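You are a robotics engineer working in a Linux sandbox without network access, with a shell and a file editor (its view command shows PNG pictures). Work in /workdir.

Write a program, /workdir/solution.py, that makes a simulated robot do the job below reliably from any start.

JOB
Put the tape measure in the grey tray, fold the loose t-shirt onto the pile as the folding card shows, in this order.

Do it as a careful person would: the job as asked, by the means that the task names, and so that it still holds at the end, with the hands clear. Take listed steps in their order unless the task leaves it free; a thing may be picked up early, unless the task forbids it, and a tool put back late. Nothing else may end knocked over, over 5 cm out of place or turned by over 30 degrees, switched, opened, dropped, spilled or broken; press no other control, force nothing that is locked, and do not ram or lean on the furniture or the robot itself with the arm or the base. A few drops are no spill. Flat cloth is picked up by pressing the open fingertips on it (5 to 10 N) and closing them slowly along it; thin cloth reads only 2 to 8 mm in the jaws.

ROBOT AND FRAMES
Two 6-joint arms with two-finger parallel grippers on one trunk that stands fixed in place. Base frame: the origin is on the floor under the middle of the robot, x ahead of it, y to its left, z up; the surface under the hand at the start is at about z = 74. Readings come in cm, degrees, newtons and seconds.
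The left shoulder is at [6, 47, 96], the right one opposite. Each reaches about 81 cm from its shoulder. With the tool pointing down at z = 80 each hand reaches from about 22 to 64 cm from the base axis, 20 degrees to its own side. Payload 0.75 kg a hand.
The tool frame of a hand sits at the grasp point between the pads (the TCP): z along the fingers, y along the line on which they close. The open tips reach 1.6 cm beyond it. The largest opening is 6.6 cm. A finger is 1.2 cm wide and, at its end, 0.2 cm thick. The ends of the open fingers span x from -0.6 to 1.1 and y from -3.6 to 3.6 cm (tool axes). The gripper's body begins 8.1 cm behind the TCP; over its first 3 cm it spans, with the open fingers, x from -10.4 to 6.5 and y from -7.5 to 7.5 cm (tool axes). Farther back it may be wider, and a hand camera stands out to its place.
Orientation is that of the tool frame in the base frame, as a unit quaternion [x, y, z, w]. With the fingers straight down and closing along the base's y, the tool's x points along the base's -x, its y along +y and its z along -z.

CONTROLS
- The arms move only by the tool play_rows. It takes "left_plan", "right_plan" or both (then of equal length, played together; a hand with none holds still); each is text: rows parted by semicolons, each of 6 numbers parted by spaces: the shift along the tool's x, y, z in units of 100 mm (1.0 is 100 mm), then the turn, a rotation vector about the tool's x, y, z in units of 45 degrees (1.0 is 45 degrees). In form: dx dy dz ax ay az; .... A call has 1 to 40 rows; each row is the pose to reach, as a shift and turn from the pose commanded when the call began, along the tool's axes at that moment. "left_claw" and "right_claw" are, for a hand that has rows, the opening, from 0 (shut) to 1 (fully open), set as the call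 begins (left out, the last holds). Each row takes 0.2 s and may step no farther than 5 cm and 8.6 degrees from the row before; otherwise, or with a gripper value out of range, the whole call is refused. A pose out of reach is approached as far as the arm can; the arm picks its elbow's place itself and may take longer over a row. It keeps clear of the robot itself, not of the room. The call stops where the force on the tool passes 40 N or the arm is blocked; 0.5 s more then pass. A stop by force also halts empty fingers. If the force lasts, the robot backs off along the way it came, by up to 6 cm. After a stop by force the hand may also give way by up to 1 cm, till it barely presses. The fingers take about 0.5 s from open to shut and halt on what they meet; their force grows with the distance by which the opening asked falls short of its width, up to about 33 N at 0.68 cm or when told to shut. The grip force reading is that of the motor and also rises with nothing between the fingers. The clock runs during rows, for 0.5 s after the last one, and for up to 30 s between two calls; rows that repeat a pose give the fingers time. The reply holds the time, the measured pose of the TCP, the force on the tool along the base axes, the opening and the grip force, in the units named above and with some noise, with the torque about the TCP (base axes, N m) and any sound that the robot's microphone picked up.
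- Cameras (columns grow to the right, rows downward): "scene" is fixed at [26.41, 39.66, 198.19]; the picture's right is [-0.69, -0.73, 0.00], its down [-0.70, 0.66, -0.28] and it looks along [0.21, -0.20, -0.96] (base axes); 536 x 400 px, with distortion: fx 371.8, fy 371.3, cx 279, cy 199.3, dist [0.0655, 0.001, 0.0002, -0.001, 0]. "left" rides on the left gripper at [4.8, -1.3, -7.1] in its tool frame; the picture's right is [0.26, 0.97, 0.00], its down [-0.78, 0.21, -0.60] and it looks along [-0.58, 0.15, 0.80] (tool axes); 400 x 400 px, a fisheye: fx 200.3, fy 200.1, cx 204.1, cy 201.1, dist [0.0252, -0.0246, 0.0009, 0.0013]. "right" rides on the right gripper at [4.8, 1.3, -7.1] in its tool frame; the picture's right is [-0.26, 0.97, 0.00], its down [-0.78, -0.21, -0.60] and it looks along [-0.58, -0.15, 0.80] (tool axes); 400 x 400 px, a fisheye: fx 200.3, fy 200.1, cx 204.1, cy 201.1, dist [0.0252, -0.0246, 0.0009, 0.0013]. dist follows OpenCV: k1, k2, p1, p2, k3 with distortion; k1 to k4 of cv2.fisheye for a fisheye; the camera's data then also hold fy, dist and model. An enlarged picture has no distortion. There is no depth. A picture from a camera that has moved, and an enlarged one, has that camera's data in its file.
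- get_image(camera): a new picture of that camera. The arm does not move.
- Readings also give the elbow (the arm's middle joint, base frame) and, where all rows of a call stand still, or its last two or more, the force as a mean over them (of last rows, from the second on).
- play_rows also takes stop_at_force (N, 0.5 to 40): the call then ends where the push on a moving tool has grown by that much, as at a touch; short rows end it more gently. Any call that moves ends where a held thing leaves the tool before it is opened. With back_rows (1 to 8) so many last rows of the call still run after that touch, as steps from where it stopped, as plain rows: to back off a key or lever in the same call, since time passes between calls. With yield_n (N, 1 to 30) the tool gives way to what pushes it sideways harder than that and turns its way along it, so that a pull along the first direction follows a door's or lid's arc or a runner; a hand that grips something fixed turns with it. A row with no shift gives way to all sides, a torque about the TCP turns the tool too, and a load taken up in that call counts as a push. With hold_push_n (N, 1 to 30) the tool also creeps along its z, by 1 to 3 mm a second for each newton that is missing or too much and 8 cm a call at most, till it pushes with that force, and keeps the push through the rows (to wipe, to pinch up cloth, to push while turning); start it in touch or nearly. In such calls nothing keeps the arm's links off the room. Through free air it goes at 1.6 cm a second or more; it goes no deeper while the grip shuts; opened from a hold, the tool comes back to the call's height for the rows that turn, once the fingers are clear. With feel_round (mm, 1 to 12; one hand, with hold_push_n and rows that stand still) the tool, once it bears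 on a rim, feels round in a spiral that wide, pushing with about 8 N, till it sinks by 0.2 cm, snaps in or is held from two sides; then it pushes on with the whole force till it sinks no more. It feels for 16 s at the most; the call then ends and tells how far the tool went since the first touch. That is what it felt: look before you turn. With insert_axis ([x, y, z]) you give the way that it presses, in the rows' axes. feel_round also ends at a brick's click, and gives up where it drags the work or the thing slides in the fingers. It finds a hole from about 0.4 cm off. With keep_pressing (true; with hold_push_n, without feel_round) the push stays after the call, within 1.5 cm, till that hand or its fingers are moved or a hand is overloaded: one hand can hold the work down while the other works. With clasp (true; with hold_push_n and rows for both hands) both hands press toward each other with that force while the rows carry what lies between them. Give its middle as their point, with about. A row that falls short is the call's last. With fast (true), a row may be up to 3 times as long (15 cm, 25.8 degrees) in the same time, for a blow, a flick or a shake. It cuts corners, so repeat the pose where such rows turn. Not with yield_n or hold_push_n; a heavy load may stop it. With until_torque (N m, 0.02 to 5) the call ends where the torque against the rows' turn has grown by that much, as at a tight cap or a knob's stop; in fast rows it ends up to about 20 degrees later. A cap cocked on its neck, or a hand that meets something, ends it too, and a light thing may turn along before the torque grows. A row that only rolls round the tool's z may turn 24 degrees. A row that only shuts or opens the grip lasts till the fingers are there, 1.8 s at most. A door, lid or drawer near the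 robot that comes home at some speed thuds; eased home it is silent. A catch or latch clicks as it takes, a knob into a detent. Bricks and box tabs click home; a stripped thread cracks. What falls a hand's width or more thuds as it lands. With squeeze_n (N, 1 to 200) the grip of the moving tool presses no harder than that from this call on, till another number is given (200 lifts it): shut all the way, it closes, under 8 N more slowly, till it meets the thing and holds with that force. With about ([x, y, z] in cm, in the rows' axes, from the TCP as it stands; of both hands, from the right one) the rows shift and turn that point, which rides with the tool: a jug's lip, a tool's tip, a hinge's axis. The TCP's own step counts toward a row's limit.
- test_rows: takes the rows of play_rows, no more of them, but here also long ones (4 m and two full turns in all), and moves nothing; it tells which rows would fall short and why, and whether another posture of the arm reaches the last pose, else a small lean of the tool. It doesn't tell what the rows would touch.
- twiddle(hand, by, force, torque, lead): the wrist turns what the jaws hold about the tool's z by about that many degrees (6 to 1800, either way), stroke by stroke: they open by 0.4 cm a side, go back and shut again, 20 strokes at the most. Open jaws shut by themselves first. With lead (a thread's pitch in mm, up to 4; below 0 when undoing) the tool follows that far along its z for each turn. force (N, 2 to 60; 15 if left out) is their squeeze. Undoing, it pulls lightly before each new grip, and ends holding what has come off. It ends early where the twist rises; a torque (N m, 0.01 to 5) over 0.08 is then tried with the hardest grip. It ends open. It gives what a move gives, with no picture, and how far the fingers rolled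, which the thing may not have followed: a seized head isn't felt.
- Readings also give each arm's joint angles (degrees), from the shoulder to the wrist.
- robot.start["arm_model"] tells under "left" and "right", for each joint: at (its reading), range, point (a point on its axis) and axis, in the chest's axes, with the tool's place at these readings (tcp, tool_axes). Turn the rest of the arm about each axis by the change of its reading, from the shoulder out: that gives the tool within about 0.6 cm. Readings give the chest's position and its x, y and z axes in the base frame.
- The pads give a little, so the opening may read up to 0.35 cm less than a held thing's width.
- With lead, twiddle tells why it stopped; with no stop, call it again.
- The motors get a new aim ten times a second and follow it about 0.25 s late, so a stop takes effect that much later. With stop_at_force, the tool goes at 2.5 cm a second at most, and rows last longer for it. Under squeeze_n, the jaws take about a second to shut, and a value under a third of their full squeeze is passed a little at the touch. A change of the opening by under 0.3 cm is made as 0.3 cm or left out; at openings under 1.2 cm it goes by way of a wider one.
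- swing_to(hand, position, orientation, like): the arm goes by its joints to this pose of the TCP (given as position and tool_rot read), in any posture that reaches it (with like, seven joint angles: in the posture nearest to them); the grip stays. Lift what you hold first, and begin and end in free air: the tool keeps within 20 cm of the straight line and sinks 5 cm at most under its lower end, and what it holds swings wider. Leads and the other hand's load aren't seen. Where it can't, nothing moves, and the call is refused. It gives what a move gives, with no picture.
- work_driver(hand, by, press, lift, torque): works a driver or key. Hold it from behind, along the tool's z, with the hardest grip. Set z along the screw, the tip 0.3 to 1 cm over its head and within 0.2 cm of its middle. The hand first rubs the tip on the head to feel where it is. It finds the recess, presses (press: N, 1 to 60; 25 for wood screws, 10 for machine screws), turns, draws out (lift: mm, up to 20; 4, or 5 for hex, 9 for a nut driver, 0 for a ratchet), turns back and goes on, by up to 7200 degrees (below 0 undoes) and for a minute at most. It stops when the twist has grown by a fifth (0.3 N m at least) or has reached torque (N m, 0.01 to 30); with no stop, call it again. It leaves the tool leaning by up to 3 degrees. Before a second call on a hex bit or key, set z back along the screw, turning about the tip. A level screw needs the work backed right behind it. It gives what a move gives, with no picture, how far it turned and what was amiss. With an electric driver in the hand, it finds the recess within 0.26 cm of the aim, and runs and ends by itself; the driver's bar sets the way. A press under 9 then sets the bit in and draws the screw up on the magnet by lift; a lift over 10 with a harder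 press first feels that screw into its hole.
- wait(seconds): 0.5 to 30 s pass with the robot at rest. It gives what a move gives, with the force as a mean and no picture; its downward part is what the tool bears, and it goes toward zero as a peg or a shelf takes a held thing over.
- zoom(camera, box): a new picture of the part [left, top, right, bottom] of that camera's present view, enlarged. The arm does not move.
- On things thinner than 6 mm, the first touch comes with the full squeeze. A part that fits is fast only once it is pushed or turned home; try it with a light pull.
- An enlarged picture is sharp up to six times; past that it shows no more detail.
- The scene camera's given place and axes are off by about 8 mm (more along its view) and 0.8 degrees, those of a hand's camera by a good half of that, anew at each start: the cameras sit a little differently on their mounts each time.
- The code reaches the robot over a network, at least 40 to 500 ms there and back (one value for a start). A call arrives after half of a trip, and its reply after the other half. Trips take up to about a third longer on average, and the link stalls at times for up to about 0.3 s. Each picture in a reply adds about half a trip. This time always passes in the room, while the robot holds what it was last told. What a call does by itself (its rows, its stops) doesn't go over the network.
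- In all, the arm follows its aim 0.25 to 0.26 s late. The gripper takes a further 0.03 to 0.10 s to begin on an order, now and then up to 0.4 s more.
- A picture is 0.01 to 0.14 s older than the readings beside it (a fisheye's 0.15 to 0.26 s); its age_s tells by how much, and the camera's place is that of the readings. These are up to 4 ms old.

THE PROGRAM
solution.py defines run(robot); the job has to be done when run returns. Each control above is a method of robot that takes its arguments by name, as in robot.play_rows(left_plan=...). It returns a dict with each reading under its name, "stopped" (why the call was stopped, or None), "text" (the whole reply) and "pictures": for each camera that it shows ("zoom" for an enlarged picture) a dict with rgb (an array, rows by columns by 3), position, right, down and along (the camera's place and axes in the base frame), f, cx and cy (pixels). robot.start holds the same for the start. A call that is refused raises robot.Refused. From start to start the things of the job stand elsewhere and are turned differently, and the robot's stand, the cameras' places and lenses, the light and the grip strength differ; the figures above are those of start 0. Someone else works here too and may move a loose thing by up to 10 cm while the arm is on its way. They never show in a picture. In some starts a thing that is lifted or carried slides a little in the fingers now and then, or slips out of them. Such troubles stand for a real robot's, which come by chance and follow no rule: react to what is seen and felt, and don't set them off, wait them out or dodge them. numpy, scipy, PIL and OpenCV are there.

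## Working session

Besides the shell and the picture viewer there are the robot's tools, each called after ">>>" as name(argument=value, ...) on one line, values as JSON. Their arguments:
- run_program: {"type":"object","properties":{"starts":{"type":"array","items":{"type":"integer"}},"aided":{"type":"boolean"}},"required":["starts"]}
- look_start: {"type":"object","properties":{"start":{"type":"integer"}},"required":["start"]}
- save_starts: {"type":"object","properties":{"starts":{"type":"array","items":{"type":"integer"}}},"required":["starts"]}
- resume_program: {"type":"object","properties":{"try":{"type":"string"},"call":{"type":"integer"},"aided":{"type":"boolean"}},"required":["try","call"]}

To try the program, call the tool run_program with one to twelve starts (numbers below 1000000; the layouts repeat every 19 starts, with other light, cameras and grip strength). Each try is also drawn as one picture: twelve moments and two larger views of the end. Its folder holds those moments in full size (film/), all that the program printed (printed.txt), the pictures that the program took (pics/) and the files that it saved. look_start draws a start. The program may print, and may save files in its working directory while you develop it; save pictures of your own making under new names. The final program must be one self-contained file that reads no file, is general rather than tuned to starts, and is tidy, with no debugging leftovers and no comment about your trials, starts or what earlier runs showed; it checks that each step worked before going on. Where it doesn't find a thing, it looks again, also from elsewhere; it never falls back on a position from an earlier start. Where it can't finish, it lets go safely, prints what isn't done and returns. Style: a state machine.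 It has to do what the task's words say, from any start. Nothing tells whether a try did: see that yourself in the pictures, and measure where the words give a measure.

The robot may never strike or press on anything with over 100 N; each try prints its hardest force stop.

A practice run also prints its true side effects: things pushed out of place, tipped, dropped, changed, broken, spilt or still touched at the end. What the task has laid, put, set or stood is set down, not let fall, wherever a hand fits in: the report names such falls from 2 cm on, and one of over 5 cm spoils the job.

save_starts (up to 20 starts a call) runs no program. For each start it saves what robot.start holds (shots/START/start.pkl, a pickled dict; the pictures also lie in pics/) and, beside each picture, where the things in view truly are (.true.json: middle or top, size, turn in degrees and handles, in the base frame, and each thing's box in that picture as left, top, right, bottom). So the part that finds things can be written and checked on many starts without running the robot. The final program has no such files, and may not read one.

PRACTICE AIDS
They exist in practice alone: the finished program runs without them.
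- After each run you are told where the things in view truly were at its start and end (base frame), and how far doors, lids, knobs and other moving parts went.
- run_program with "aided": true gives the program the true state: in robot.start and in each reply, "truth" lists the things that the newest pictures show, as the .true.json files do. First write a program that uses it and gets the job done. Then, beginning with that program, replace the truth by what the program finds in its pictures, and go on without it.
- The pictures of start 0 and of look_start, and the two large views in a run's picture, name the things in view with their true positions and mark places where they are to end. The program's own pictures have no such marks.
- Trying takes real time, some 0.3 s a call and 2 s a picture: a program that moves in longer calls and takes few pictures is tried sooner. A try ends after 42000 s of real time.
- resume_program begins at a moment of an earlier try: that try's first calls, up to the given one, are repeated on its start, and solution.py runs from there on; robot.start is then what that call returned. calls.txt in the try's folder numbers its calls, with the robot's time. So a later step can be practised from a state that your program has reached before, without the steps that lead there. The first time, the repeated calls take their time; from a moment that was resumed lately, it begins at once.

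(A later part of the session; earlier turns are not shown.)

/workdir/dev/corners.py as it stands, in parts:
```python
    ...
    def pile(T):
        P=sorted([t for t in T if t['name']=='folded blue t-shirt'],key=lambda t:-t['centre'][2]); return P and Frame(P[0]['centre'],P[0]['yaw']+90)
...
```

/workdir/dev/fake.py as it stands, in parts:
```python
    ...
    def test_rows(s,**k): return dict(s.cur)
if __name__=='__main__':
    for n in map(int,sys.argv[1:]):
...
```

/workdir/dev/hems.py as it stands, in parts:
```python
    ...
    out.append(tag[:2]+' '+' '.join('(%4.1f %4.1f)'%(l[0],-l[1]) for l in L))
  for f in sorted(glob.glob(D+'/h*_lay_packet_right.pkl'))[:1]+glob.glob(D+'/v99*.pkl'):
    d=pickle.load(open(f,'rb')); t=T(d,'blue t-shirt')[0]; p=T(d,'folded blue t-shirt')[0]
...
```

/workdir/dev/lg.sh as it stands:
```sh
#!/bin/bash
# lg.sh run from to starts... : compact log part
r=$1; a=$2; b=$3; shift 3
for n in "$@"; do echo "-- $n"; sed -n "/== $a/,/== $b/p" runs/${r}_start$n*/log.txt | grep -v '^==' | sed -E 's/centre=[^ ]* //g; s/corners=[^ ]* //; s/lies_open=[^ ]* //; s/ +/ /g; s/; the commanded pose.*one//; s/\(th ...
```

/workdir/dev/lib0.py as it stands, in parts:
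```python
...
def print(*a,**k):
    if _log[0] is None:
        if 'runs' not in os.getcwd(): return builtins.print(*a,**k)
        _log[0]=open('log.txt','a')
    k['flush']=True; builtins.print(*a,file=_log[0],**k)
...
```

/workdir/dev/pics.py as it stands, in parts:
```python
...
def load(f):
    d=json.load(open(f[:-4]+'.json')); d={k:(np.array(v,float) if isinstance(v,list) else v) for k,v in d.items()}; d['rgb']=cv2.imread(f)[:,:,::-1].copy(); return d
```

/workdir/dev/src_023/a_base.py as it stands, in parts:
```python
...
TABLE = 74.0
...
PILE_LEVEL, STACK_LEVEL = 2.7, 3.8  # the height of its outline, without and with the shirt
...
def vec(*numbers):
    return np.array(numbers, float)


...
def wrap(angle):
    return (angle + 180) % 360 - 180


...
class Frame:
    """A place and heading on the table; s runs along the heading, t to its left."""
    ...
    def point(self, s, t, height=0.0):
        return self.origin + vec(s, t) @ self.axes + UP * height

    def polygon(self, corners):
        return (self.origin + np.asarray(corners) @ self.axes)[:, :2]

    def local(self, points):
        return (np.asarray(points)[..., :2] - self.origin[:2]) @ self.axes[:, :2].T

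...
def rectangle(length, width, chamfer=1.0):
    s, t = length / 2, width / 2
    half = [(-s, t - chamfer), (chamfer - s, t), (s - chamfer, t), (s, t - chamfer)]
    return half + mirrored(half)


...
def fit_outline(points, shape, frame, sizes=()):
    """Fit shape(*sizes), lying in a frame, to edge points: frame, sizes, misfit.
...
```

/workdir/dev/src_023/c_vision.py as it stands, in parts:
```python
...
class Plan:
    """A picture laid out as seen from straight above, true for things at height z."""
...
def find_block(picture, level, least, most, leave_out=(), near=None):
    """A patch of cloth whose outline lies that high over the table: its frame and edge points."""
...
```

View /tmp/m.png

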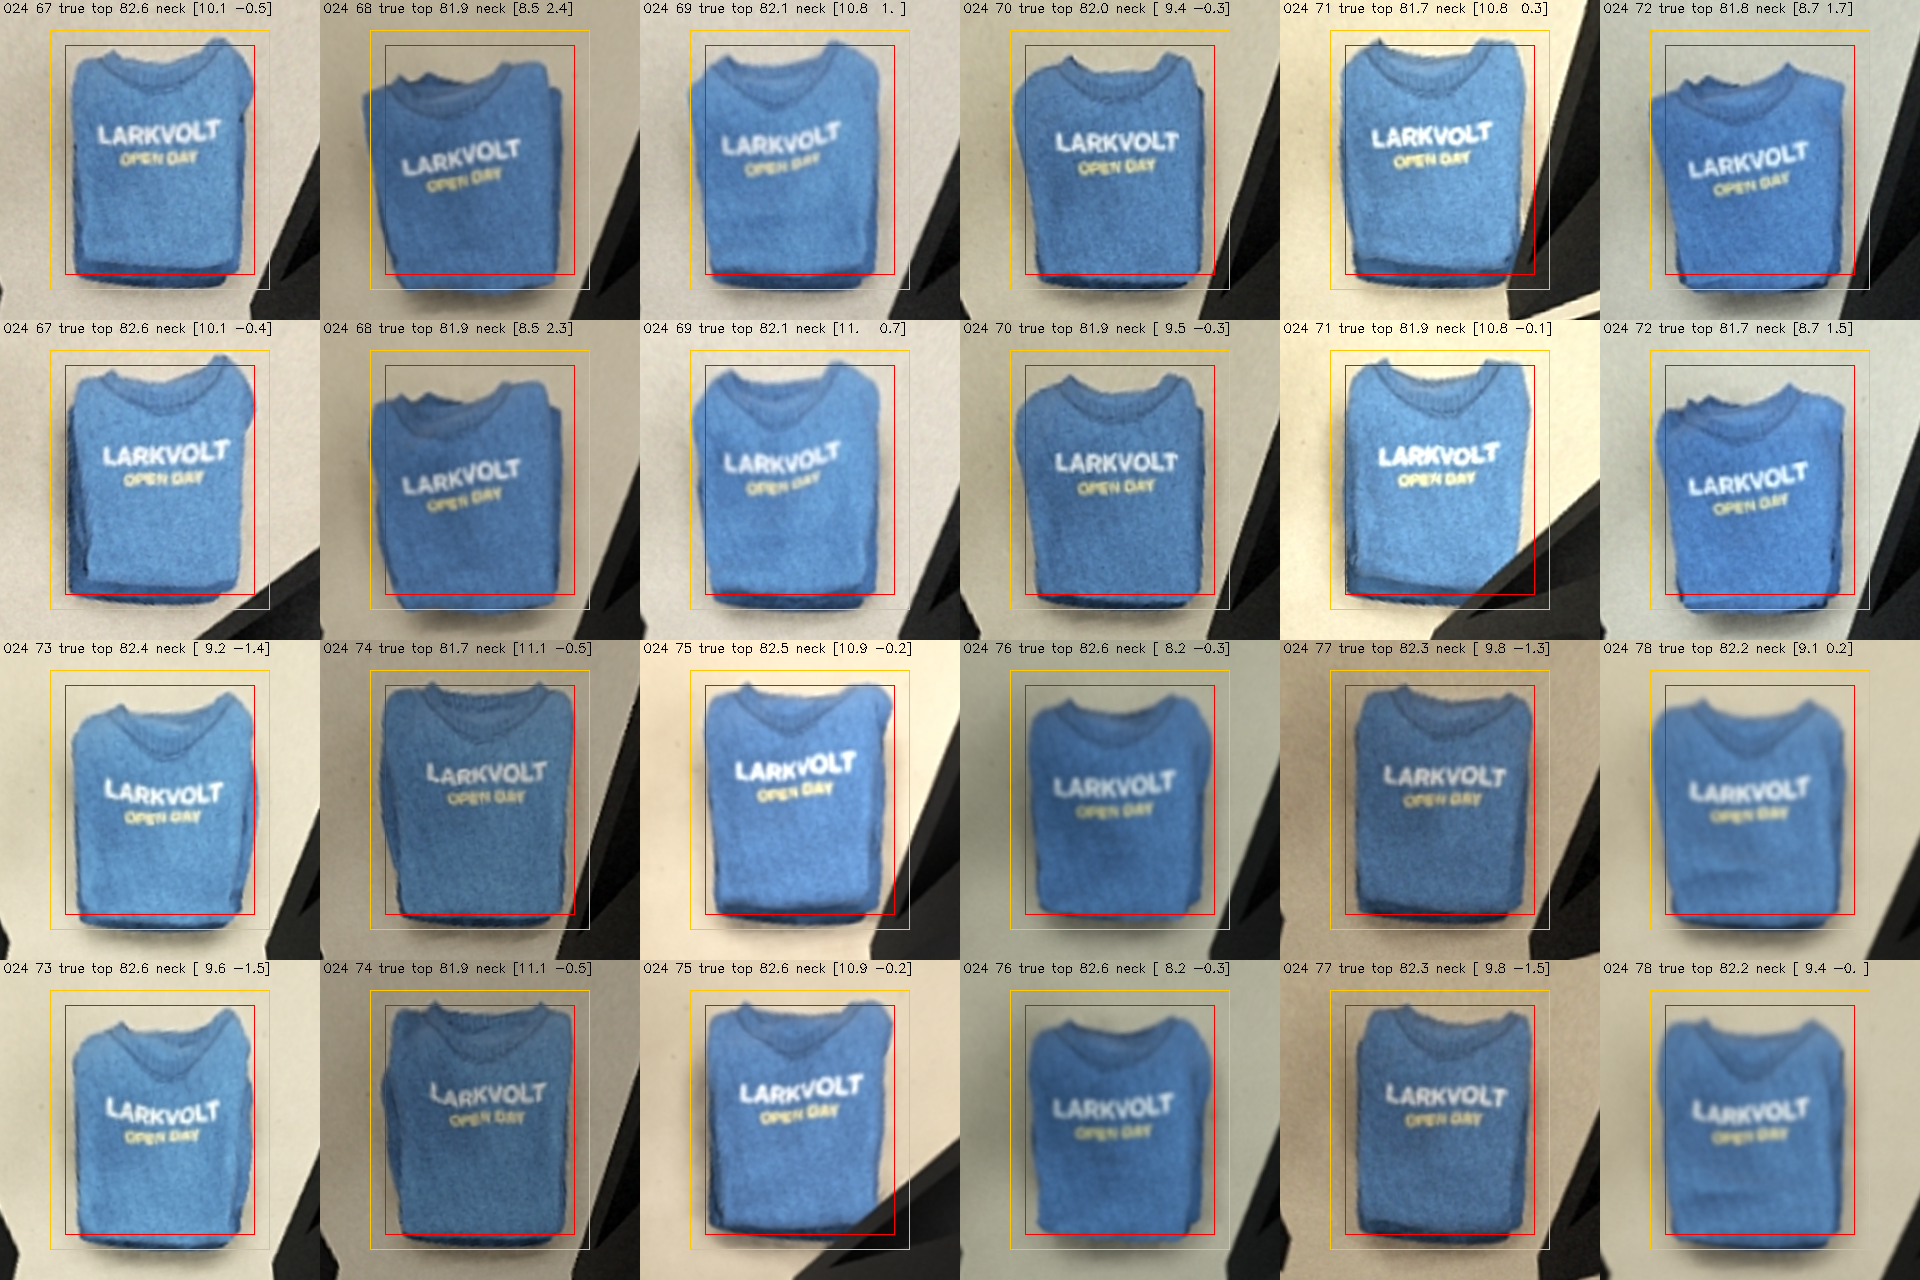

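```bash
cd /workdir; for d in runs/024_start*; do echo "-- ${d##*start}"; grep -E "hang|askew" $d/log.txt | sed -E 's/ +/ /g; s/ hang //' | cut -c1-140; done
```

```text
-- 67
up dz -0.1 neck [ 2.5 -1.1 -20. ] own [ -1.6 3.1 -20.6] [ -0.6 -5.5 -19.4] [ -0.8 3.6 -14.1] [ 0.8 -6.1 -12.3]
over dz -0.2 neck [ 5.1 -1. -18.7] own [ -3.1 -0.4 -19.7] [ 1. -3.7 -18.6] [ -0.8 0.7 -14. ] [ 1.7 -4.4 -11.8]
laid dz 0.0 neck [18.1 -1.6 -1.5] own [16.6 -0.3 0. ] [17.8 -5.1 0. ] [13.5 3.3 0. ] [12. -5.9 0.9]
 askew -1.5
dragged dz 0.3 neck [18.3 -1.4 -1. ] own [17. -0.2 0.1] [18.2 -4.8 -0.5] [13.7 3.4 0.3] [11.9 -6.1 1.1]
-- 68
up dz -0.5 neck [ 0.6 1.5 -20.2] own [ -2.3 7.9 -19.8] [ -0.1 -4.4 -18.3] [ -1.9 5.1 -14.2] [ 1.1 -6.1 -12.9]
over dz 0.2 neck [ 2.5 1.5 -20. ] own [ -1.4 5.6 -20.3] [ 2.1 -2.1 -18.4] [ -2.3 3.6 -14.5] [ 2.3 -4.1 -13.2]
laid dz 0.2 neck [18.7 2.9 -1.6] own [18.1 10.7 -2.7] [17. -3.6 -0.9] [13.8 4.8 -0.7] [14. -3.9 0.9]
-- 69
up dz -0.1 neck [ 2.9 -0.7 -20.3] own [ -1.3 3.9 -19.3] [ 0.6 -4.4 -17.9] [ -0.2 3.6 -14.4] [ 2.2 -7.5 -12.6]
over dz 0.2 neck [ 5.2 -0.3 -20.2] own [ -2.2 2.8 -19.1] [ 1.5 -3.4 -18.1] [ -0.5 2.8 -14.6] [ 2.5 -6.2 -13. ]
laid dz 0.1 neck [19.8 -0.2 -2.4] own [16.3 3.5 -0.9] [17. -5.3 -1.4] [14. 4. -0.8] [13.5 -6.5 1.1]
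 askew 1.5
dragged dz 0.0 neck [19.7 0.1 -1.9] own [16.7 3.9 -0.6] [17.6 -4.9 -1.2] [14.4 4.5 -0.7] [13.6 -6.4 1.2]
-- 70
up dz -0.3 neck [ 3. -1.7 -20.8] own [ -0.1 2.3 -20. ] [ 0. -5.1 -18.9] [ -0.5 4.6 -13.8] [ 1.8 -6.9 -15. ]
over dz 0.3 neck [ 4.3 -0.5 -20. ] own [ -3.1 0.3 -19.5] [ 1.1 -2.2 -18.4] [ -1.8 3. -13.7] [ 2.6 -4.9 -15.3]
laid dz 0.0 neck [18.9 -1.3 -1.6] own [17.8 1.9 -0.3] [17.4 -3.4 0.3] [12.6 5.5 -0.5] [16.9 -3.9 0.8]
-- 71
up dz 0.1 neck [ 2. -0.1 -19.7] own [ -0.4 7.6 -20.2] [ -1.3 -6.2 -18.8] [ -1.2 4. -11.4] [ 0.7 -7.4 -11.8]
over dz -0.3 neck [ 3.3 -0.2 -18.8] own [ -1. 2. -20.2] [ 1.6 -3.4 -18.3] [ -2.1 1.1 -10.6] [ 2.1 -5.5 -12. ]
laid dz 0.5 neck [18.7 -0.5 -1.7] own [19.2 5. -1.1] [17. -5.8 -1.4] [10.7 4.1 -0.9] [11.8 -7.4 0.5]
 askew 0.8
dragged dz -0.3 neck [18.7 -0.1 -1.3] own [19.2 5.7 -1.2] [17.2 -6. -1.5] [10.9 4.5 -1.1] [11.6 -7.2 0.5]
-- 72
up dz -0.1 neck [ 1.6 -0.1 -20.1] own [ -1.6 -1.1 -19.2] [ -0.7 -3. -17.9] [ -1.2 4.9 -16.2] [ 1. -6.7 -14. ]
over dz 0.3 neck [ 4.9 1.7 -19.4] own [ -0.9 -1.3 -19.1] [ 1.2 -2.7 -17.6] [ -0.6 3.3 -16.6] [ 3.1 -4.5 -14.3]
laid dz 0.9 neck [19.4 1. -1.6] own [17.5 0.5 -1.3] [16.7 -3.8 -0.8] [15.2 4.7 -0.5] [15.2 -4.8 0.5]
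-- 73
up dz -0.2 neck [ 3.2 -2.9 -20. ] own [ -0.6 2.4 -20.5] [ -3.2 -7.9 -17.7] [ 0.4 3.6 -12.6] [ 1.1 -8.5 -12. ]
over dz 0.2 neck [ 6.6 -4.1 -19.4] own [ 0.2 -1.3 -20.8] [ -1.3 -4.1 -18.3] [ 0.4 0.8 -13.5] [ 0.6 -6.9 -12.4]
laid dz -0.3 neck [18.3 -4.2 -2. ] own [17.6 -0.9 -0.6] [14.5 -7.4 -1.6] [12.7 3.7 -0.4] [11.9 -8.6 1.7]
 askew -4.9
dragged dz 0.7 neck [19. -2.7 -0.7] own [18.1 1. -0. ] [15.9 -7.3 -0.6] [12.5 5. 0.1] [12.4 -7.6 1.9]
-- 74
up dz -0.1 neck [ 2.2 -0.7 -21.9] own [ -1.1 4.5 -19. ] [ -0.6 -5.5 -19.4] [ -0.4 5.2 -15.2] [ 1.3 -7.1 -15.3]
over dz 0.1 neck [ 1.8 -0.7 -21.6] own [ -2.9 3.2 -19. ] [ 0.7 -3.3 -19.1] [ -1.7 3.9 -15.2] [ 1.6 -5.6 -15.4]
laid dz 0.1 neck [20.7 -0.6 -2. ] own [16.8 6.5 -0.7] [18. -5.8 -1.4] [14.2 6.6 -0.5] [16.4 -5.1 -0.2]
-- 75
up dz 0.3 neck [ 1.9 -0.5 -20.8] own [ -1.7 4.2 -19.2] [ -1.7 -6.9 -19.4] [ -0.9 5. -14. ] [ 0.9 -7. -13.8]
over dz 0.9 neck [ 7.8 3.1 -18.6] own [ -7.3 3. -17.3] [ -1.3 -0.7 -20.1] [ 1.6 1. -14.8] [ 2. -2.5 -14.2]
laid dz -0.2 neck [18.2 -1.2 -2.3] own [16. 2.5 -1.6] [16.8 -6.3 -1.3] [13.3 2.3 -0.7] [12.7 -6.8 1.3]
 askew -1.5
dragged dz -0.1 neck [18.3 -1.5 -1.8] own [16.2 1.9 -1.4] [16.8 -7.2 -1.2] [13.5 1.9 -0.8] [12.4 -7.2 1.7]
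-- 76
up dz -0.0 neck [ 0.4 -0.6 -20.3] own [ -3.3 3.6 -20.4] [ -1.9 -4.1 -17.8] [ -2. 3.2 -14.5] [ -1.1 -7.1 -12.3]
over dz -0.3 neck [ 4.7 -0.4 -20.1] own [ -1.6 1.7 -20.6] [ -0. -2.6 -18.3] [ -0.2 2.2 -14.9] [ -0.3 -4.6 -13. ]
laid dz 0.4 neck [17. 0.1 -1.8] own [15.8 3.3 -1.4] [15.2 -3.5 -1.4] [11.9 4.4 -0.1] [10.9 -6.3 0.7]
-- 77
up dz 0.1 neck [ 2. -0.6 -19.7] own [ -1.1 4.6 -20. ] [ -1.1 -4.3 -18.8] [ -1.2 7.1 -13.6] [ -0. -6.5 -11.5]
over dz 1.6 neck [ 2. 1.9 -19.7] own [ -3.3 2.1 -19.8] [ -0.3 -1.8 -19.1] [ -2.7 5.7 -14.1] [ 0.6 -4.3 -12.7]
laid dz 0.1 neck [17.7 -1. -2.1] own [17.3 3.3 -1.8] [15.5 -4. -1.2] [11.6 6.4 -1. ] [11.1 -6.4 0.4]
 askew -0.2
dragged dz -0.2 neck [18. -0.6 -1.4] own [18.1 3.7 -1.6] [16.2 -3.8 -0.8] [12.2 6.7 -0.8] [11.5 -6.3 0.7]
-- 78
up dz -0.4 neck [ 3. -1.5 -19.9] own [ -0.7 4.9 -19.4] [ -0.7 -4.8 -17.8] [ -0.3 5.8 -10.7] [ 1.8 -6.7 -13.7]
over dz 1.5 neck [ 4. 1.7 -20.1] own [ -2. 4. -18.9] [ -0.4 -2.1 -18.3] [ -1.5 5.6 -10.6] [ 2.9 -3.5 -15. ]
laid dz -0.2 neck [19. 0.1 -2.1] own [17.8 4.6 -1.1] [16.7 -5.7 -1. ] [10.1 6.3 -0.8] [15.6 -3.7 0.3]
```

```bash
cd /workdir; grep -E "  pile|pushed" runs/024_start72/log.txt | sed -E 's/ +/ /g; s/top_z.*//; s/corners=[^ ]* //g' | cut -c1-190; ls runs/024_start72/v*
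```

```text
 pile [47.2 47. 74. ] 8.8 | centre=[50.3,47.0,77.1] yaw=-81.0 centre=[50.3,47.9,75.0] yaw=-83.0 | 
 pile [42.2 17.4 74. ] -16.5 | centre=[43.8,16.6,77.1] yaw=-107.0 centre=[43.6,17.0,75.0] yaw=-109.0 | 
 pile [41.5 18.8 74. ] -14.5 | centre=[43.9,17.7,77.1] yaw=-104.0 centre=[43.7,17.9,75.0] yaw=-107.0 | centre=[42.0,18.6,79.7] 
 #161 pushed | l [48.7 37. 74.3] F[-1 -1 -1] w6.6 | r [ 49.2 -62.7 93.9] F[ 1 -1 0] w3.02
 pile [45.1 46.1 74. ] 9.3 | centre=[48.9,46.3,77.1] yaw=-80.0 centre=[48.8,46.9,75.0] yaw=-80.0 | centre=[46.8,46.3,79.7] 
 #168 pushed | l [36. 42.7 74.8] F[-6 0 3] w6.6 | r [ 49.2 -62.7 94. ] F[ 1 -1 0] w3.02
 pile [45.1 46. 74. ] 8.1 | centre=[48.9,46.3,77.1] yaw=-80.0 centre=[48.8,46.9,75.0] yaw=-80.0 | centre=[46.8,46.4,79.7] 
 #175 pushed | l [36.3 41.4 74.9] F[-6 2 3] w6.6 | r [ 49.2 -62.7 94. ] F[ 0 -1 0] w3.02
 pile [45.2 46.1 74. ] 9.1 | centre=[48.9,46.3,77.1] yaw=-80.0 centre=[48.9,46.9,75.0] yaw=-80.0 | centre=[46.9,46.4,79.7] 
 #182 pushed | l [35.8 42.4 74.9] F[-5 1 1] w6.6 | r [ 49.2 -62.7 94. ] F[ 1 -1 0] w3.02
 pile [45.2 46.1 74. ] 9.0 | centre=[48.9,46.3,77.1] yaw=-80.0 centre=[48.9,46.9,75.0] yaw=-80.0 | centre=[46.9,46.4,79.7] 
 #189 pushed | l [36.1 42.3 74.8] F[-6 1 3] w6.6 | r [ 49.2 -62.7 94.1] F[0 0 0] w3.02
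 pile [45.1 46. 74. ] 7.8 | centre=[49.0,46.3,77.1] yaw=-80.0 centre=[48.9,46.9,75.0] yaw=-80.0 | centre=[46.9,46.4,79.7] 
 #196 pushed | l [36.3 41. 74.9] F[-5 1 2] w6.6 | r [ 49.2 -62.7 94.1] F[ 2 -1 1] w3.02
runs/024_start72/v01_calibrate.pkl
runs/024_start72/v01_calibrate.png
runs/024_start72/v02_spread_face_down.pkl
runs/024_start72/v02_spread_face_down.png
runs/024_start72/v03_spread_face_down.pkl
runs/024_start72/v03_spread_face_down.png
runs/024_start72/v04_fold_near_side.pkl
runs/024_start72/v04_fold_near_side.png
runs/024_start72/v05_swing_strip.pkl
runs/024_start72/v05_swing_strip.png
runs/024_start72/v06_fold_hem.pkl
runs/024_start72/v06_fold_hem.png
runs/024_start72/v07_shift_packet.pkl
runs/024_start72/v07_shift_packet.png
runs/024_start72/v08_fetch_pile.pkl
runs/024_start72/v08_fetch_pile.png
runs/024_start72/v09_fetch_pile.pkl
runs/024_start72/v09_fetch_pile.png
runs/024_start72/v10_lift_packet.pkl
runs/024_start72/v10_lift_packet.png
runs/024_start72/v13_return_pile.pkl
runs/024_start72/v13_return_pile.png
runs/024_start72/v14_return_pile.pkl
runs/024_start72/v14_return_pile.png
runs/024_start72/v15_return_pile.pkl
runs/024_start72/v15_return_pile.png
runs/024_start72/v16_return_pile.pkl
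runs/024_start72/v16_return_pile.png
runs/024_start72/v17_return_pile.pkl
runs/024_start72/v17_return_pile.png
runs/024_start72/v18_return_pile.pkl
runs/024_start72/v18_return_pile.png
runs/024_start72/v99_before.pkl
runs/024_start72/v99_stacked.pkl
```

```bash
cd /workdir; cat dev/pileerr.py; python3 dev/pileerr.py 023 024; python3 - <<'EOF'
import pickle,cv2,numpy as np
exec(''.join(open(f'/workdir/src/{f}.py').read() for f in('a_base','b_arms','c_vision')))
d=pickle.load(open('runs/024_start72/v14_return_pile.pkl','rb')); print(d['pic']['position'])
P=Plan(d['pic'],TABLE+3.8); b=find_block(d['pic'],3.8,300,900,near=vec(47,46,0))
im=cv2.resize(P.rgb[:,:,::-1],None,fx=3,fy=3)
for p in b[1]: cv2.circle(im,tuple(((p-P.CORNER)[::-1]*12).astype(int)),1,(0,0,255),-1)
F=Frame(vec(48.9,46.3),10); cv2.polylines(im,[((F.polygon(rectangle(22.9,18.9))-P.CORNER)[:,::-1]*12).astype(np.int32)],True,(0,255,0))
a=cv2.resize(d['pic']['rgb'][:,:,::-1],(540,540))
cv2.imwrite('/tmp/m.png',np.hstack([a,im[150:690,900:1440][::-1,::-1]]))
EOF
```

```text
import pickle,glob,numpy as np,cv2,sys
exec(''.join(open(f'/workdir/src/{f}.py').read() for f in ('a_base','b_arms','c_vision')))
np.set_printoptions(precision=1,suppress=True,linewidth=200,sign=' ')
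def ext(p,F,side,s,lo,hi):
    a,h=np.meshgrid(np.arange(4,14,.1),np.arange(lo,hi,.1)); pts=F.point(s,0)+side*a[...,None]*F.axes[1]+h[...,None]*UP
    c=ndimage.binary_opening(colours(cv2.remap(p['rgb'],project(p,pts).astype(np.float32),None,cv2.INTER_LINEAR))[0]>.1,disc(2)); return a[c].max() if c.any() else np.nan
for run in sys.argv[1:]:
 for D in sorted(glob.glob(f'runs/{run}_start*')):
    fs=[sorted(glob.glob(D+f'/h*_lay_packet_{h}.pkl')) for h in HANDS]
    if not fs[0]: continue
    ds=[pickle.load(open(f[0],'rb')) for f in fs]; F=Frame(*ds[0]['pile']); P=sorted([t for d in ds for t in d['truth'] if t['name']=='folded blue t-shirt'],key=lambda t:-t['centre'][2])[0]
    T=Frame(P['centre'],P['yaw']+90); v=pickle.load(open(sorted(glob.glob(D+'/v*_fetch_pile.pkl'))[-1],'rb')); neck=[t for t in ds[0]['truth'] if t['name']=='blue t-shirt'][0]['neck']
    print(D[-2:],'cam',v['pic']['position'].round().astype(int),'est',T.local(F.origin),'%5.1f'%wrap(F.heading-T.heading),'at s=8: %4.1f'%T.local(F.point(8,0))[1],'neck',T.local(neck),
      *[n+str(np.array([ext(d['pic'],F,sd,8,lo,hi) for d,sd in zip(ds,(1,-1))])) for n,lo,hi in (('foot',.3,1.8),('sh',4.8,8.2),('all',-2,8))])
55 cam [ -5 -49 165] est [-0.9  0.2]  -0.9 at s=8:  0.1 neck [ 9.1  2.9] foot[ 9.1  8.8] sh[ 11.3   8.9] all[ 11.3   9.2]
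56 cam [-24 -46 142] est [-1.2  0.1]   0.3 at s=8:  0.1 neck [11.  -1.7] foot[  9.   10.4] sh[  9.8  10.5] all[  9.9  10.5]
57 cam [ 11 -42 181] est [-0.3  0. ]  -1.6 at s=8: -0.2 neck [ 9.8  1.5] foot[ 8.9  8.9] sh[ 10.    8.6] all[ 10.    9.3]
58 cam [  1 -44 168] est [-0.8  0. ]  -2.3 at s=8: -0.3 neck [ 9.7 -1.5] foot[ 9.2  9. ] sh[  7.9  10.4] all[  9.4  10.4]
59 cam [ -7  74 169] est [-1.3 -0.2]  -0.7 at s=8: -0.3 neck [ 10.    1.3] foot[ 9.1  8.9] sh[ 10.2   8.7] all[ 10.2   9.3]
60 cam [-11 -56 204] est [-1.3  0.3]  -0.5 at s=8:  0.2 neck [ 10.3   0.8] foot[ 9.5  8.9] sh[ 10.8   8.9] all[ 10.8   9.3]
61 cam [-10 -50 202] est [-1.1 -0.2]  -1.3 at s=8: -0.4 neck [ 8.8 -0.7] foot[ 9.4  9.1] sh[ 11.   9.] all[ 11.    9.5]
62 cam [ 11 -39 172] est [-0.7  0. ]  -1.7 at s=8: -0.2 neck [ 8.8  1.3] foot[ 9.1  8.9] sh[ 9.7  8.9] all[ 9.7  9.4]
63 cam [-23 -47 150] est [-1.4 -0.1]  -2.0 at s=8: -0.4 neck [ 9.3  0. ] foot[ 9.1  9.2] sh[ 10.2   9.4] all[ 10.2   9.5]
64 cam [  6 -50 165] est [-1.5  0.7]  -1.0 at s=8:  0.5 neck [ 8.9  2.2] foot[ 9.2  9. ] sh[ 11.   7.] all[ 11.    9.4]
65 cam [  27   28  198] est [-1.2  0.7]  -0.7 at s=8:  0.6 neck [ 10.2   2. ] foot[ 10.2   8.9] sh[ 11.    8.1] all[ 11.1   9.3]
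66 cam [  8 -45 170] est [-1.9  0.4]  -1.6 at s=8:  0.2 neck [ 10.5   2.7] foot[ 9.8  9. ] sh[ 11.2   7.6] all[ 12.3   9.4]
[ -29.10276765 -127.872508    182.03110578]
```

View /tmp/m.png

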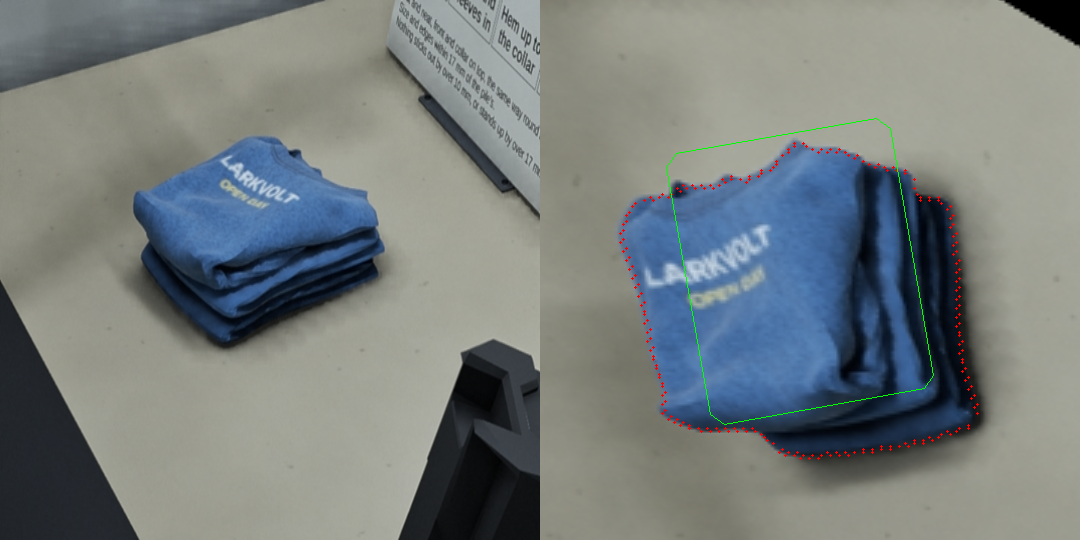

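```bash
cd /workdir; cat > dev/pilecmp.py <<'EOF'
import pickle,glob,numpy as np,cv2,sys
exec(''.join(open(f'/workdir/src/{f}.py').read() for f in ('a_base','b_arms','c_vision')))
np.set_printoptions(precision=1,suppress=True,linewidth=200,sign=' ')
def cases(pattern):
    for f in sorted(glob.glob(pattern)):
        d=pickle.load(open(f,'rb')); P=sorted([t for t in d['truth'] or [] if t['name']=='folded blue t-shirt'],key=lambda t:-t['centre'][2])
        if not P or P[0]['centre'][2]<76: continue
        T=Frame(P[0]['centre'],P[0]['yaw']+90); S=[t for t in d['truth'] if t['name']=='blue t-shirt']
        stack=bool(S) and S[0]['centre'][2]>78
        out=[Frame(S[0]['centre'],0).polygon(rectangle(22,20))] if S and not stack else []
        yield f,d['pic'],Frame(T.point(-1.2,0),T.heading),stack,out
def old(pic,T,stack,out):
    b=find_block(pic,STACK_LEVEL if stack else PILE_LEVEL,300,900,out,T.origin)
    return b and fit_outline(b[1],packet,Frame(b[0].origin,T.heading+wrap(4*(b[0].heading-T.heading))/4),(21.5,19))[0]
def report(method,name,patterns):
    R={}
    for p in patterns:
        for f,pic,T,stack,out in cases(p):
            e=method(pic,T,stack,out); k=(stack,'home' if T.origin[1]>35 else 'near')
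            R.setdefault(k,[]).append(np.r_[T.local(e.origin),wrap(e.heading-T.heading)] if e else np.full(3,np.nan))
    for k,v in sorted(R.items()):
        v=np.array(v); print(name,k,len(v),'none',np.isnan(v[:,0]).sum(),'mean',np.nanmean(v,0),'sd',np.nanstd(v,0),'min',np.nanmin(v,0),'max',np.nanmax(v,0))
SCENE=['runs/02[1-9]*/v*_fetch_pile.pkl','runs/02[1-9]*/v*_return_pile.pkl']; HAND_=['runs/02[3-9]*/above*pile.pkl','runs/02[3-9]*/v99_before.pkl','runs/023*/v99_stacked.pkl']
if __name__=='__main__':
    report(old,'scene',SCENE); report(old,'hand',HAND_)
EOF
time python3 dev/pilecmp.py; sed -i "s#sorted(glob.glob(D+'/h\*_lay_packet_right.pkl'))\[:1\]+glob.glob(D+'/v99\*.pkl')#sorted(glob.glob(D+'/h*_lay_packet_right.pkl'))[:1]+glob.glob(D+'/v99_stacked.pkl')#" dev/hems.py; python3 dev/hems.py 024
```

```text
scene (False, 'home') 48 none 0 mean [-0.5  0.4 -0.9] sd [ 0.6  0.5  0.9] min [-1.8 -0.4 -3.9] max [ 0.8  2.   1.4]
scene (False, 'near') 5 none 1 mean [-0.5  0.4 -0.8] sd [ 0.5  0.2  1.2] min [-1.2  0.1 -2.7] max [-0.   0.8  0.3]
scene (True, 'home') 41 none 0 mean [-0.8  0.3 -0.7] sd [ 0.9  0.5  2.2] min [-2.7 -1.  -6.9] max [ 0.6  1.6  5.4]
scene (True, 'near') 4 none 1 mean [-0.5  0.5 -0.6] sd [ 0.8  0.6  1.7] min [-1.4 -0.1 -2.8] max [ 0.4  1.3  1.4]
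hand (False, 'home') 4 none 0 mean [ 0.6 -0.   0.3] sd [ 0.3  0.2  0.1] min [ 0.3 -0.2  0.2] max [ 1.   0.3  0.5]
hand (False, 'near') 4 none 0 mean [ 0.2 -0.  -0.5] sd [ 0.3  0.3  0.3] min [-0.1 -0.4 -0.9] max [ 0.5  0.3 -0.2]
hand (True, 'home') 4 none 0 mean [ 0.5 -0.2  0.5] sd [ 0.5  0.6  4.2] min [-0.2 -1.3 -3.5] max [ 1.   0.3  7.4]
hand (True, 'near') 28 none 0 mean [ 0.2  0.2 -0.3] sd [ 0.6  0.7  3.5] min [-0.8 -1.2 -6.3] max [ 1.3  1.3  7.7]
67 w13.7 sw ( 0.1 -1.0) ( 1.3 -0.7) sh (11.3  3.9) ( 9.4 -5.1) | ( 9.0   0.8  1.7) (10.2  -4.1  1.0) lays 2
68 w13.4 sw (-0.5 -0.8) ( 2.4  1.5) sh (10.7  3.9) ( 7.8 -5.1) | ( 8.0  10.7 -1.3) ( 6.6  -3.8  0.8) lays 1
69 w13.1 sw (-0.3 -2.3) ( 2.0  0.1) sh ( 9.3  2.5) ( 7.0 -3.5) | ( 7.9   4.6  1.0) ( 8.6  -4.2  0.7) lays 2
70 w13.2 sw ( 1.5 -3.3) ( 1.8 -0.7) sh ( 9.5  2.5) ( 9.6 -3.7) | ( 8.2   3.0  1.5) ( 8.0  -2.5  1.9) lays 1
71 w12.8 sw ( 0.2 -2.4) ( 1.7 -1.1) sh (11.2  2.8) ( 9.0 -4.8) | (11.7   5.9  0.8) ( 9.0  -5.9  0.5) lays 2
72 w10.9 sw ( 0.6 -3.7) ( 2.4 -1.1) sh ( 9.1 -1.6) ( 8.0 -0.9) | ( 6.9   1.1  0.4) ( 6.3  -3.2  0.8) lays 1
73 w13.7 sw ( 0.3 -1.7) ( 1.1  0.7) sh ( 9.4  2.5) ( 9.3 -3.6) | ( 8.3   2.1  1.5) ( 6.5  -6.4  0.8) lays 2
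74 w12.7 sw ( 1.8 -1.9) ( 1.9  1.1) sh ( 9.1  4.0) ( 9.4 -4.1) | ( 7.2   6.2  0.9) ( 8.3  -5.5  0.6) lays 1
75 w13.6 sw ( 0.8 -1.5) ( 2.2  0.5) sh (10.6  2.7) ( 9.8 -5.6) | ( 8.6   3.1  0.5) ( 9.5  -5.8  0.8) lays 2
76 w12.9 sw ( 1.0 -1.1) ( 2.5  1.2) sh (11.0  3.4) ( 8.2 -4.4) | ( 6.9   3.0  0.4) ( 6.0  -3.9  0.4) lays 1
77 w13.4 sw ( 0.6 -1.2) ( 1.8  1.2) sh (11.2  3.8) ( 7.4 -4.3) | (10.0   2.8  0.4) ( 7.9  -4.6  0.8) lays 2
78 w13.4 sw ( 0.8 -1.8) ( 1.2 -0.8) sh ( 9.7  3.0) ( 8.6 -4.9) | ( 8.3   5.2  0.7) ( 7.1  -5.0  1.3) lays 1
real	0m25.496s
user	0m24.192s
sys	0m1.015s
```

```bash
cd /workdir; python3 - <<'EOF'
import pickle,glob,numpy as np,re
for D in sorted(glob.glob('runs/024_start*')):
    p=pickle.load(open(sorted(glob.glob(D+'/v*.pkl'))[0],'rb'))['pic']['position']; r=p-np.array([45,0,74])
    log=open(D+'/log.txt').read()
    print(D[-2:],p.round(),'elev %.0f'%np.degrees(np.arctan2(r[2],np.hypot(*r[:2]))),*re.findall(r'seen \[.*?\] \S+ (\[.*?\])',log))
E=[]
for D in sorted(glob.glob('runs/0[12][0-9]_start*')):
    fs=sorted(glob.glob(D+'/v*.pkl'))
    if fs:
        try: p=pickle.load(open(fs[0],'rb'))['pic']['position']
        except Exception: continue
        r=p-np.array([45,0,74]); E.append((int(re.search(r'start(\d+)',D)[1]),round(np.degrees(np.arctan2(r[2],np.hypot(*r[:2]))))))
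print(sorted(e for s,e in dict(E).items()))
EOF
W=200 dev/lg.sh 024 fold_hem shift_packet 75; grep -h -B3 -A2 "passed its limit" runs/024_start78/log.txt | cut -c1-260
```

```text
67 [-30. -54. 187.] elev 51 [6.6 8.8] [13.8 16.1 41.7] [13.7 15.7 41.7] [21.1 17.1] [20.9 17. ] [20.9 17. ]
68 [  6. -34. 180.] elev 64 [7. 9.] [13.3 18.  42.1] [13.4 17.8 41.7] [20.6 17.1] [20.7 17.1] [20.7 17.1]
69 [-23. -45. 199.] elev 57 [7.2 8.8] [13.3 17.3 41.7] [13.1 17.2 40.9] [19.7 17.2] [20.6 17.2] [21.1 17.2]
70 [ -18. -107.  215.] elev 49 [5.9 9.1] [13.2 16.8 41.4] [13.2 17.1 41.1] [20.5 17.1] [20.5 16.9] [20.6 16.9]
71 [-26. -78. 232.] elev 56 [5.8 8.8] [12.9 17.7 40.8] [12.8 17.7 41.1] [20.4 17.7] [19.9 17.7] [19.8 17.7]
72 [ -29. -129.  182.] elev 36 [6.6 9.4] [11.  18.  41.5] [10.9 18.8 41.4] [20.5 16.8] [21.5 16.8] [21.7 16.9]
73 [ -0. -36. 173.] elev 60 [6.9 9. ] [14.1 16.3 41.6] [13.7 16.3 41.2] [20.5 16.7] [20.6 16.5] [20.6 16.5]
74 [-58. -92. 200.] elev 42 [ 6.5 10.4] [12.8 17.9 41.4] [12.7 17.6 41. ] [21.  17.8] [20.8 17.8] [20.9 17.7]
75 [ -5. -29. 177.] elev 61 [6.5 9. ] [13.7 16.3 42.1] [13.6 15.9 41.4] [13.6 15.9 41.2] [20.4 16.4] [20.7 16.3] [20.8 16.3]
76 [ -6. -31. 179.] elev 60 [6.7 8.6] [13.  17.4 41.3] [12.9 16.8 40.9] [20.6 16.8] [21.  16.8] [20.9 16.9]
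77 [ -4.  75. 168.] elev 46 [7.  8.8] [13.3 15.4 42.7] [13.4 16.1 42.7] [19.9 17.6] [20.3 17.7] [20.5 17.7]
78 [ -3. -56. 202.] elev 60 [5.5 9.5] [13.5 16.1 41.6] [13.4 16.3 41.7] [19.6 17.9] [20.2 17.8] [19.8 17.8]
[36, 38, 39, 39, 39, 40, 42, 42, 43, 44, 45, 46, 46, 47, 47, 48, 49, 51, 53, 53, 53, 54, 55, 55, 55, 56, 56, 57, 57, 57, 58, 58, 59, 59, 60, 60, 60, 60, 61, 61, 61, 62, 62, 63, 63, 64, 64, 65, 67, 69, 69, 70, 75, 79]
-- 75
 ! #75 play_rows stopped in row 3 (left hand): the force on the tool passed its limit at 40 N ; the commanded pose is now the mea l [61.6 6.5 75.9] F[10 -5 -1] w2.96 r [61.3 -6.7 75.8] F[12 7 -2] w2.9
 #75 scooped | l [61.6 6.5 75.9] F[10 -5 -1] w2.96 | r [61.3 -6.7 75.8] F[12 7 -2] w2.98
 seen [64. -0.2 74. ] 179.5 [13.6 15.9 41.2] | top_z=78.3 neck=[21.6,-0.6,74.2]
 #86 scooped | l [61.3 3.2 76.1] F[-2 0 3] w0.53 | r [61.6 -4. 75.8] F[-7 -3 3] w0.48
 #89 folded | l [26.7 5. 78. ] F[-4 2 3] w0.36 | r [26.3 -5.1 78.2] F[-3 -3 5] w0.42
 seen [32.3 0.3 74. ] 178.6 [20.4 16.4] | top_z=78.8 neck=[21.6,-0.7,74.2]
== spread_face_down #37 t=46.3 real=119
  shirt [25.4  7. ] 6.0 pile [38.3 46.4] centre=[39.8,45.4,77.1] yaw=-93.0 centre=[39.7,45.4,75.0] yaw=-96.0 lane 8.9
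  #43 pressed | l [66.3 20.5 74.8] F[-9  6 10] w4.03 | r [26.6 16.4 74.8] F[-2 -6 10] w6.6
  ! #44 play_rows stopped in row 1 (right hand): the force on the tool passed its limit at 40 N (the readings are from after the stop); the commanded pose is now the me l [66.4 20.4 74.8] F[-3  2  2] w1.06 r [26.5 16.4 74.7] F[3 8 1] w0.66
  #45 closed | l [66.4 20.4 74.9] F[-4  2  2] w0.36 | r [26.5 16.4 74.7] F[2 2 0] w0.3
  #45 pinched | l [66.4 20.4 74.9] F[-4  2  2] w0.36 | r [26.5 16.4 74.7] F[2 2 0] w0.3
--
  seen [32.4 -5.8 74. ] 179.5 [20.2 17.8] | centre=[33.3,-6.4,75.3] corners=[[21.2,-12.8,74.2],[42.6,-14.4,76.1],[42.7,1.6,75.0],[23.7,1.9,76.2]] top_z=78.5 lies_open=0.25 neck=[22.7,-7.4,74.2]
== fetch_pile #92 t=146.9 real=2176
  pile [38.1 46.3 74. ] -4.3 | centre=[39.8,45.4,77.1] yaw=-93.0 centre=[39.7,45.4,75.0] yaw=-96.0 | 
  ! #98 play_rows stopped in row 4 (left hand): the force on the tool passed its limit at 40 N (the readings are from after the stop); the commanded pose is now the mea l [39.1 46.2 78.2] F[-1  0  4] w6.6 r [ 49.1 -62.5  95.2] F[-4  2 -2] w6.6
  #100 slid | l [43.2 18.1 77.9] F[-5  7 10] w6.53 | r [ 49.2 -62.5  95.3] F[-2  1 -1] w6.6
== fetch_pile #101 t=162.4 real=2234
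```

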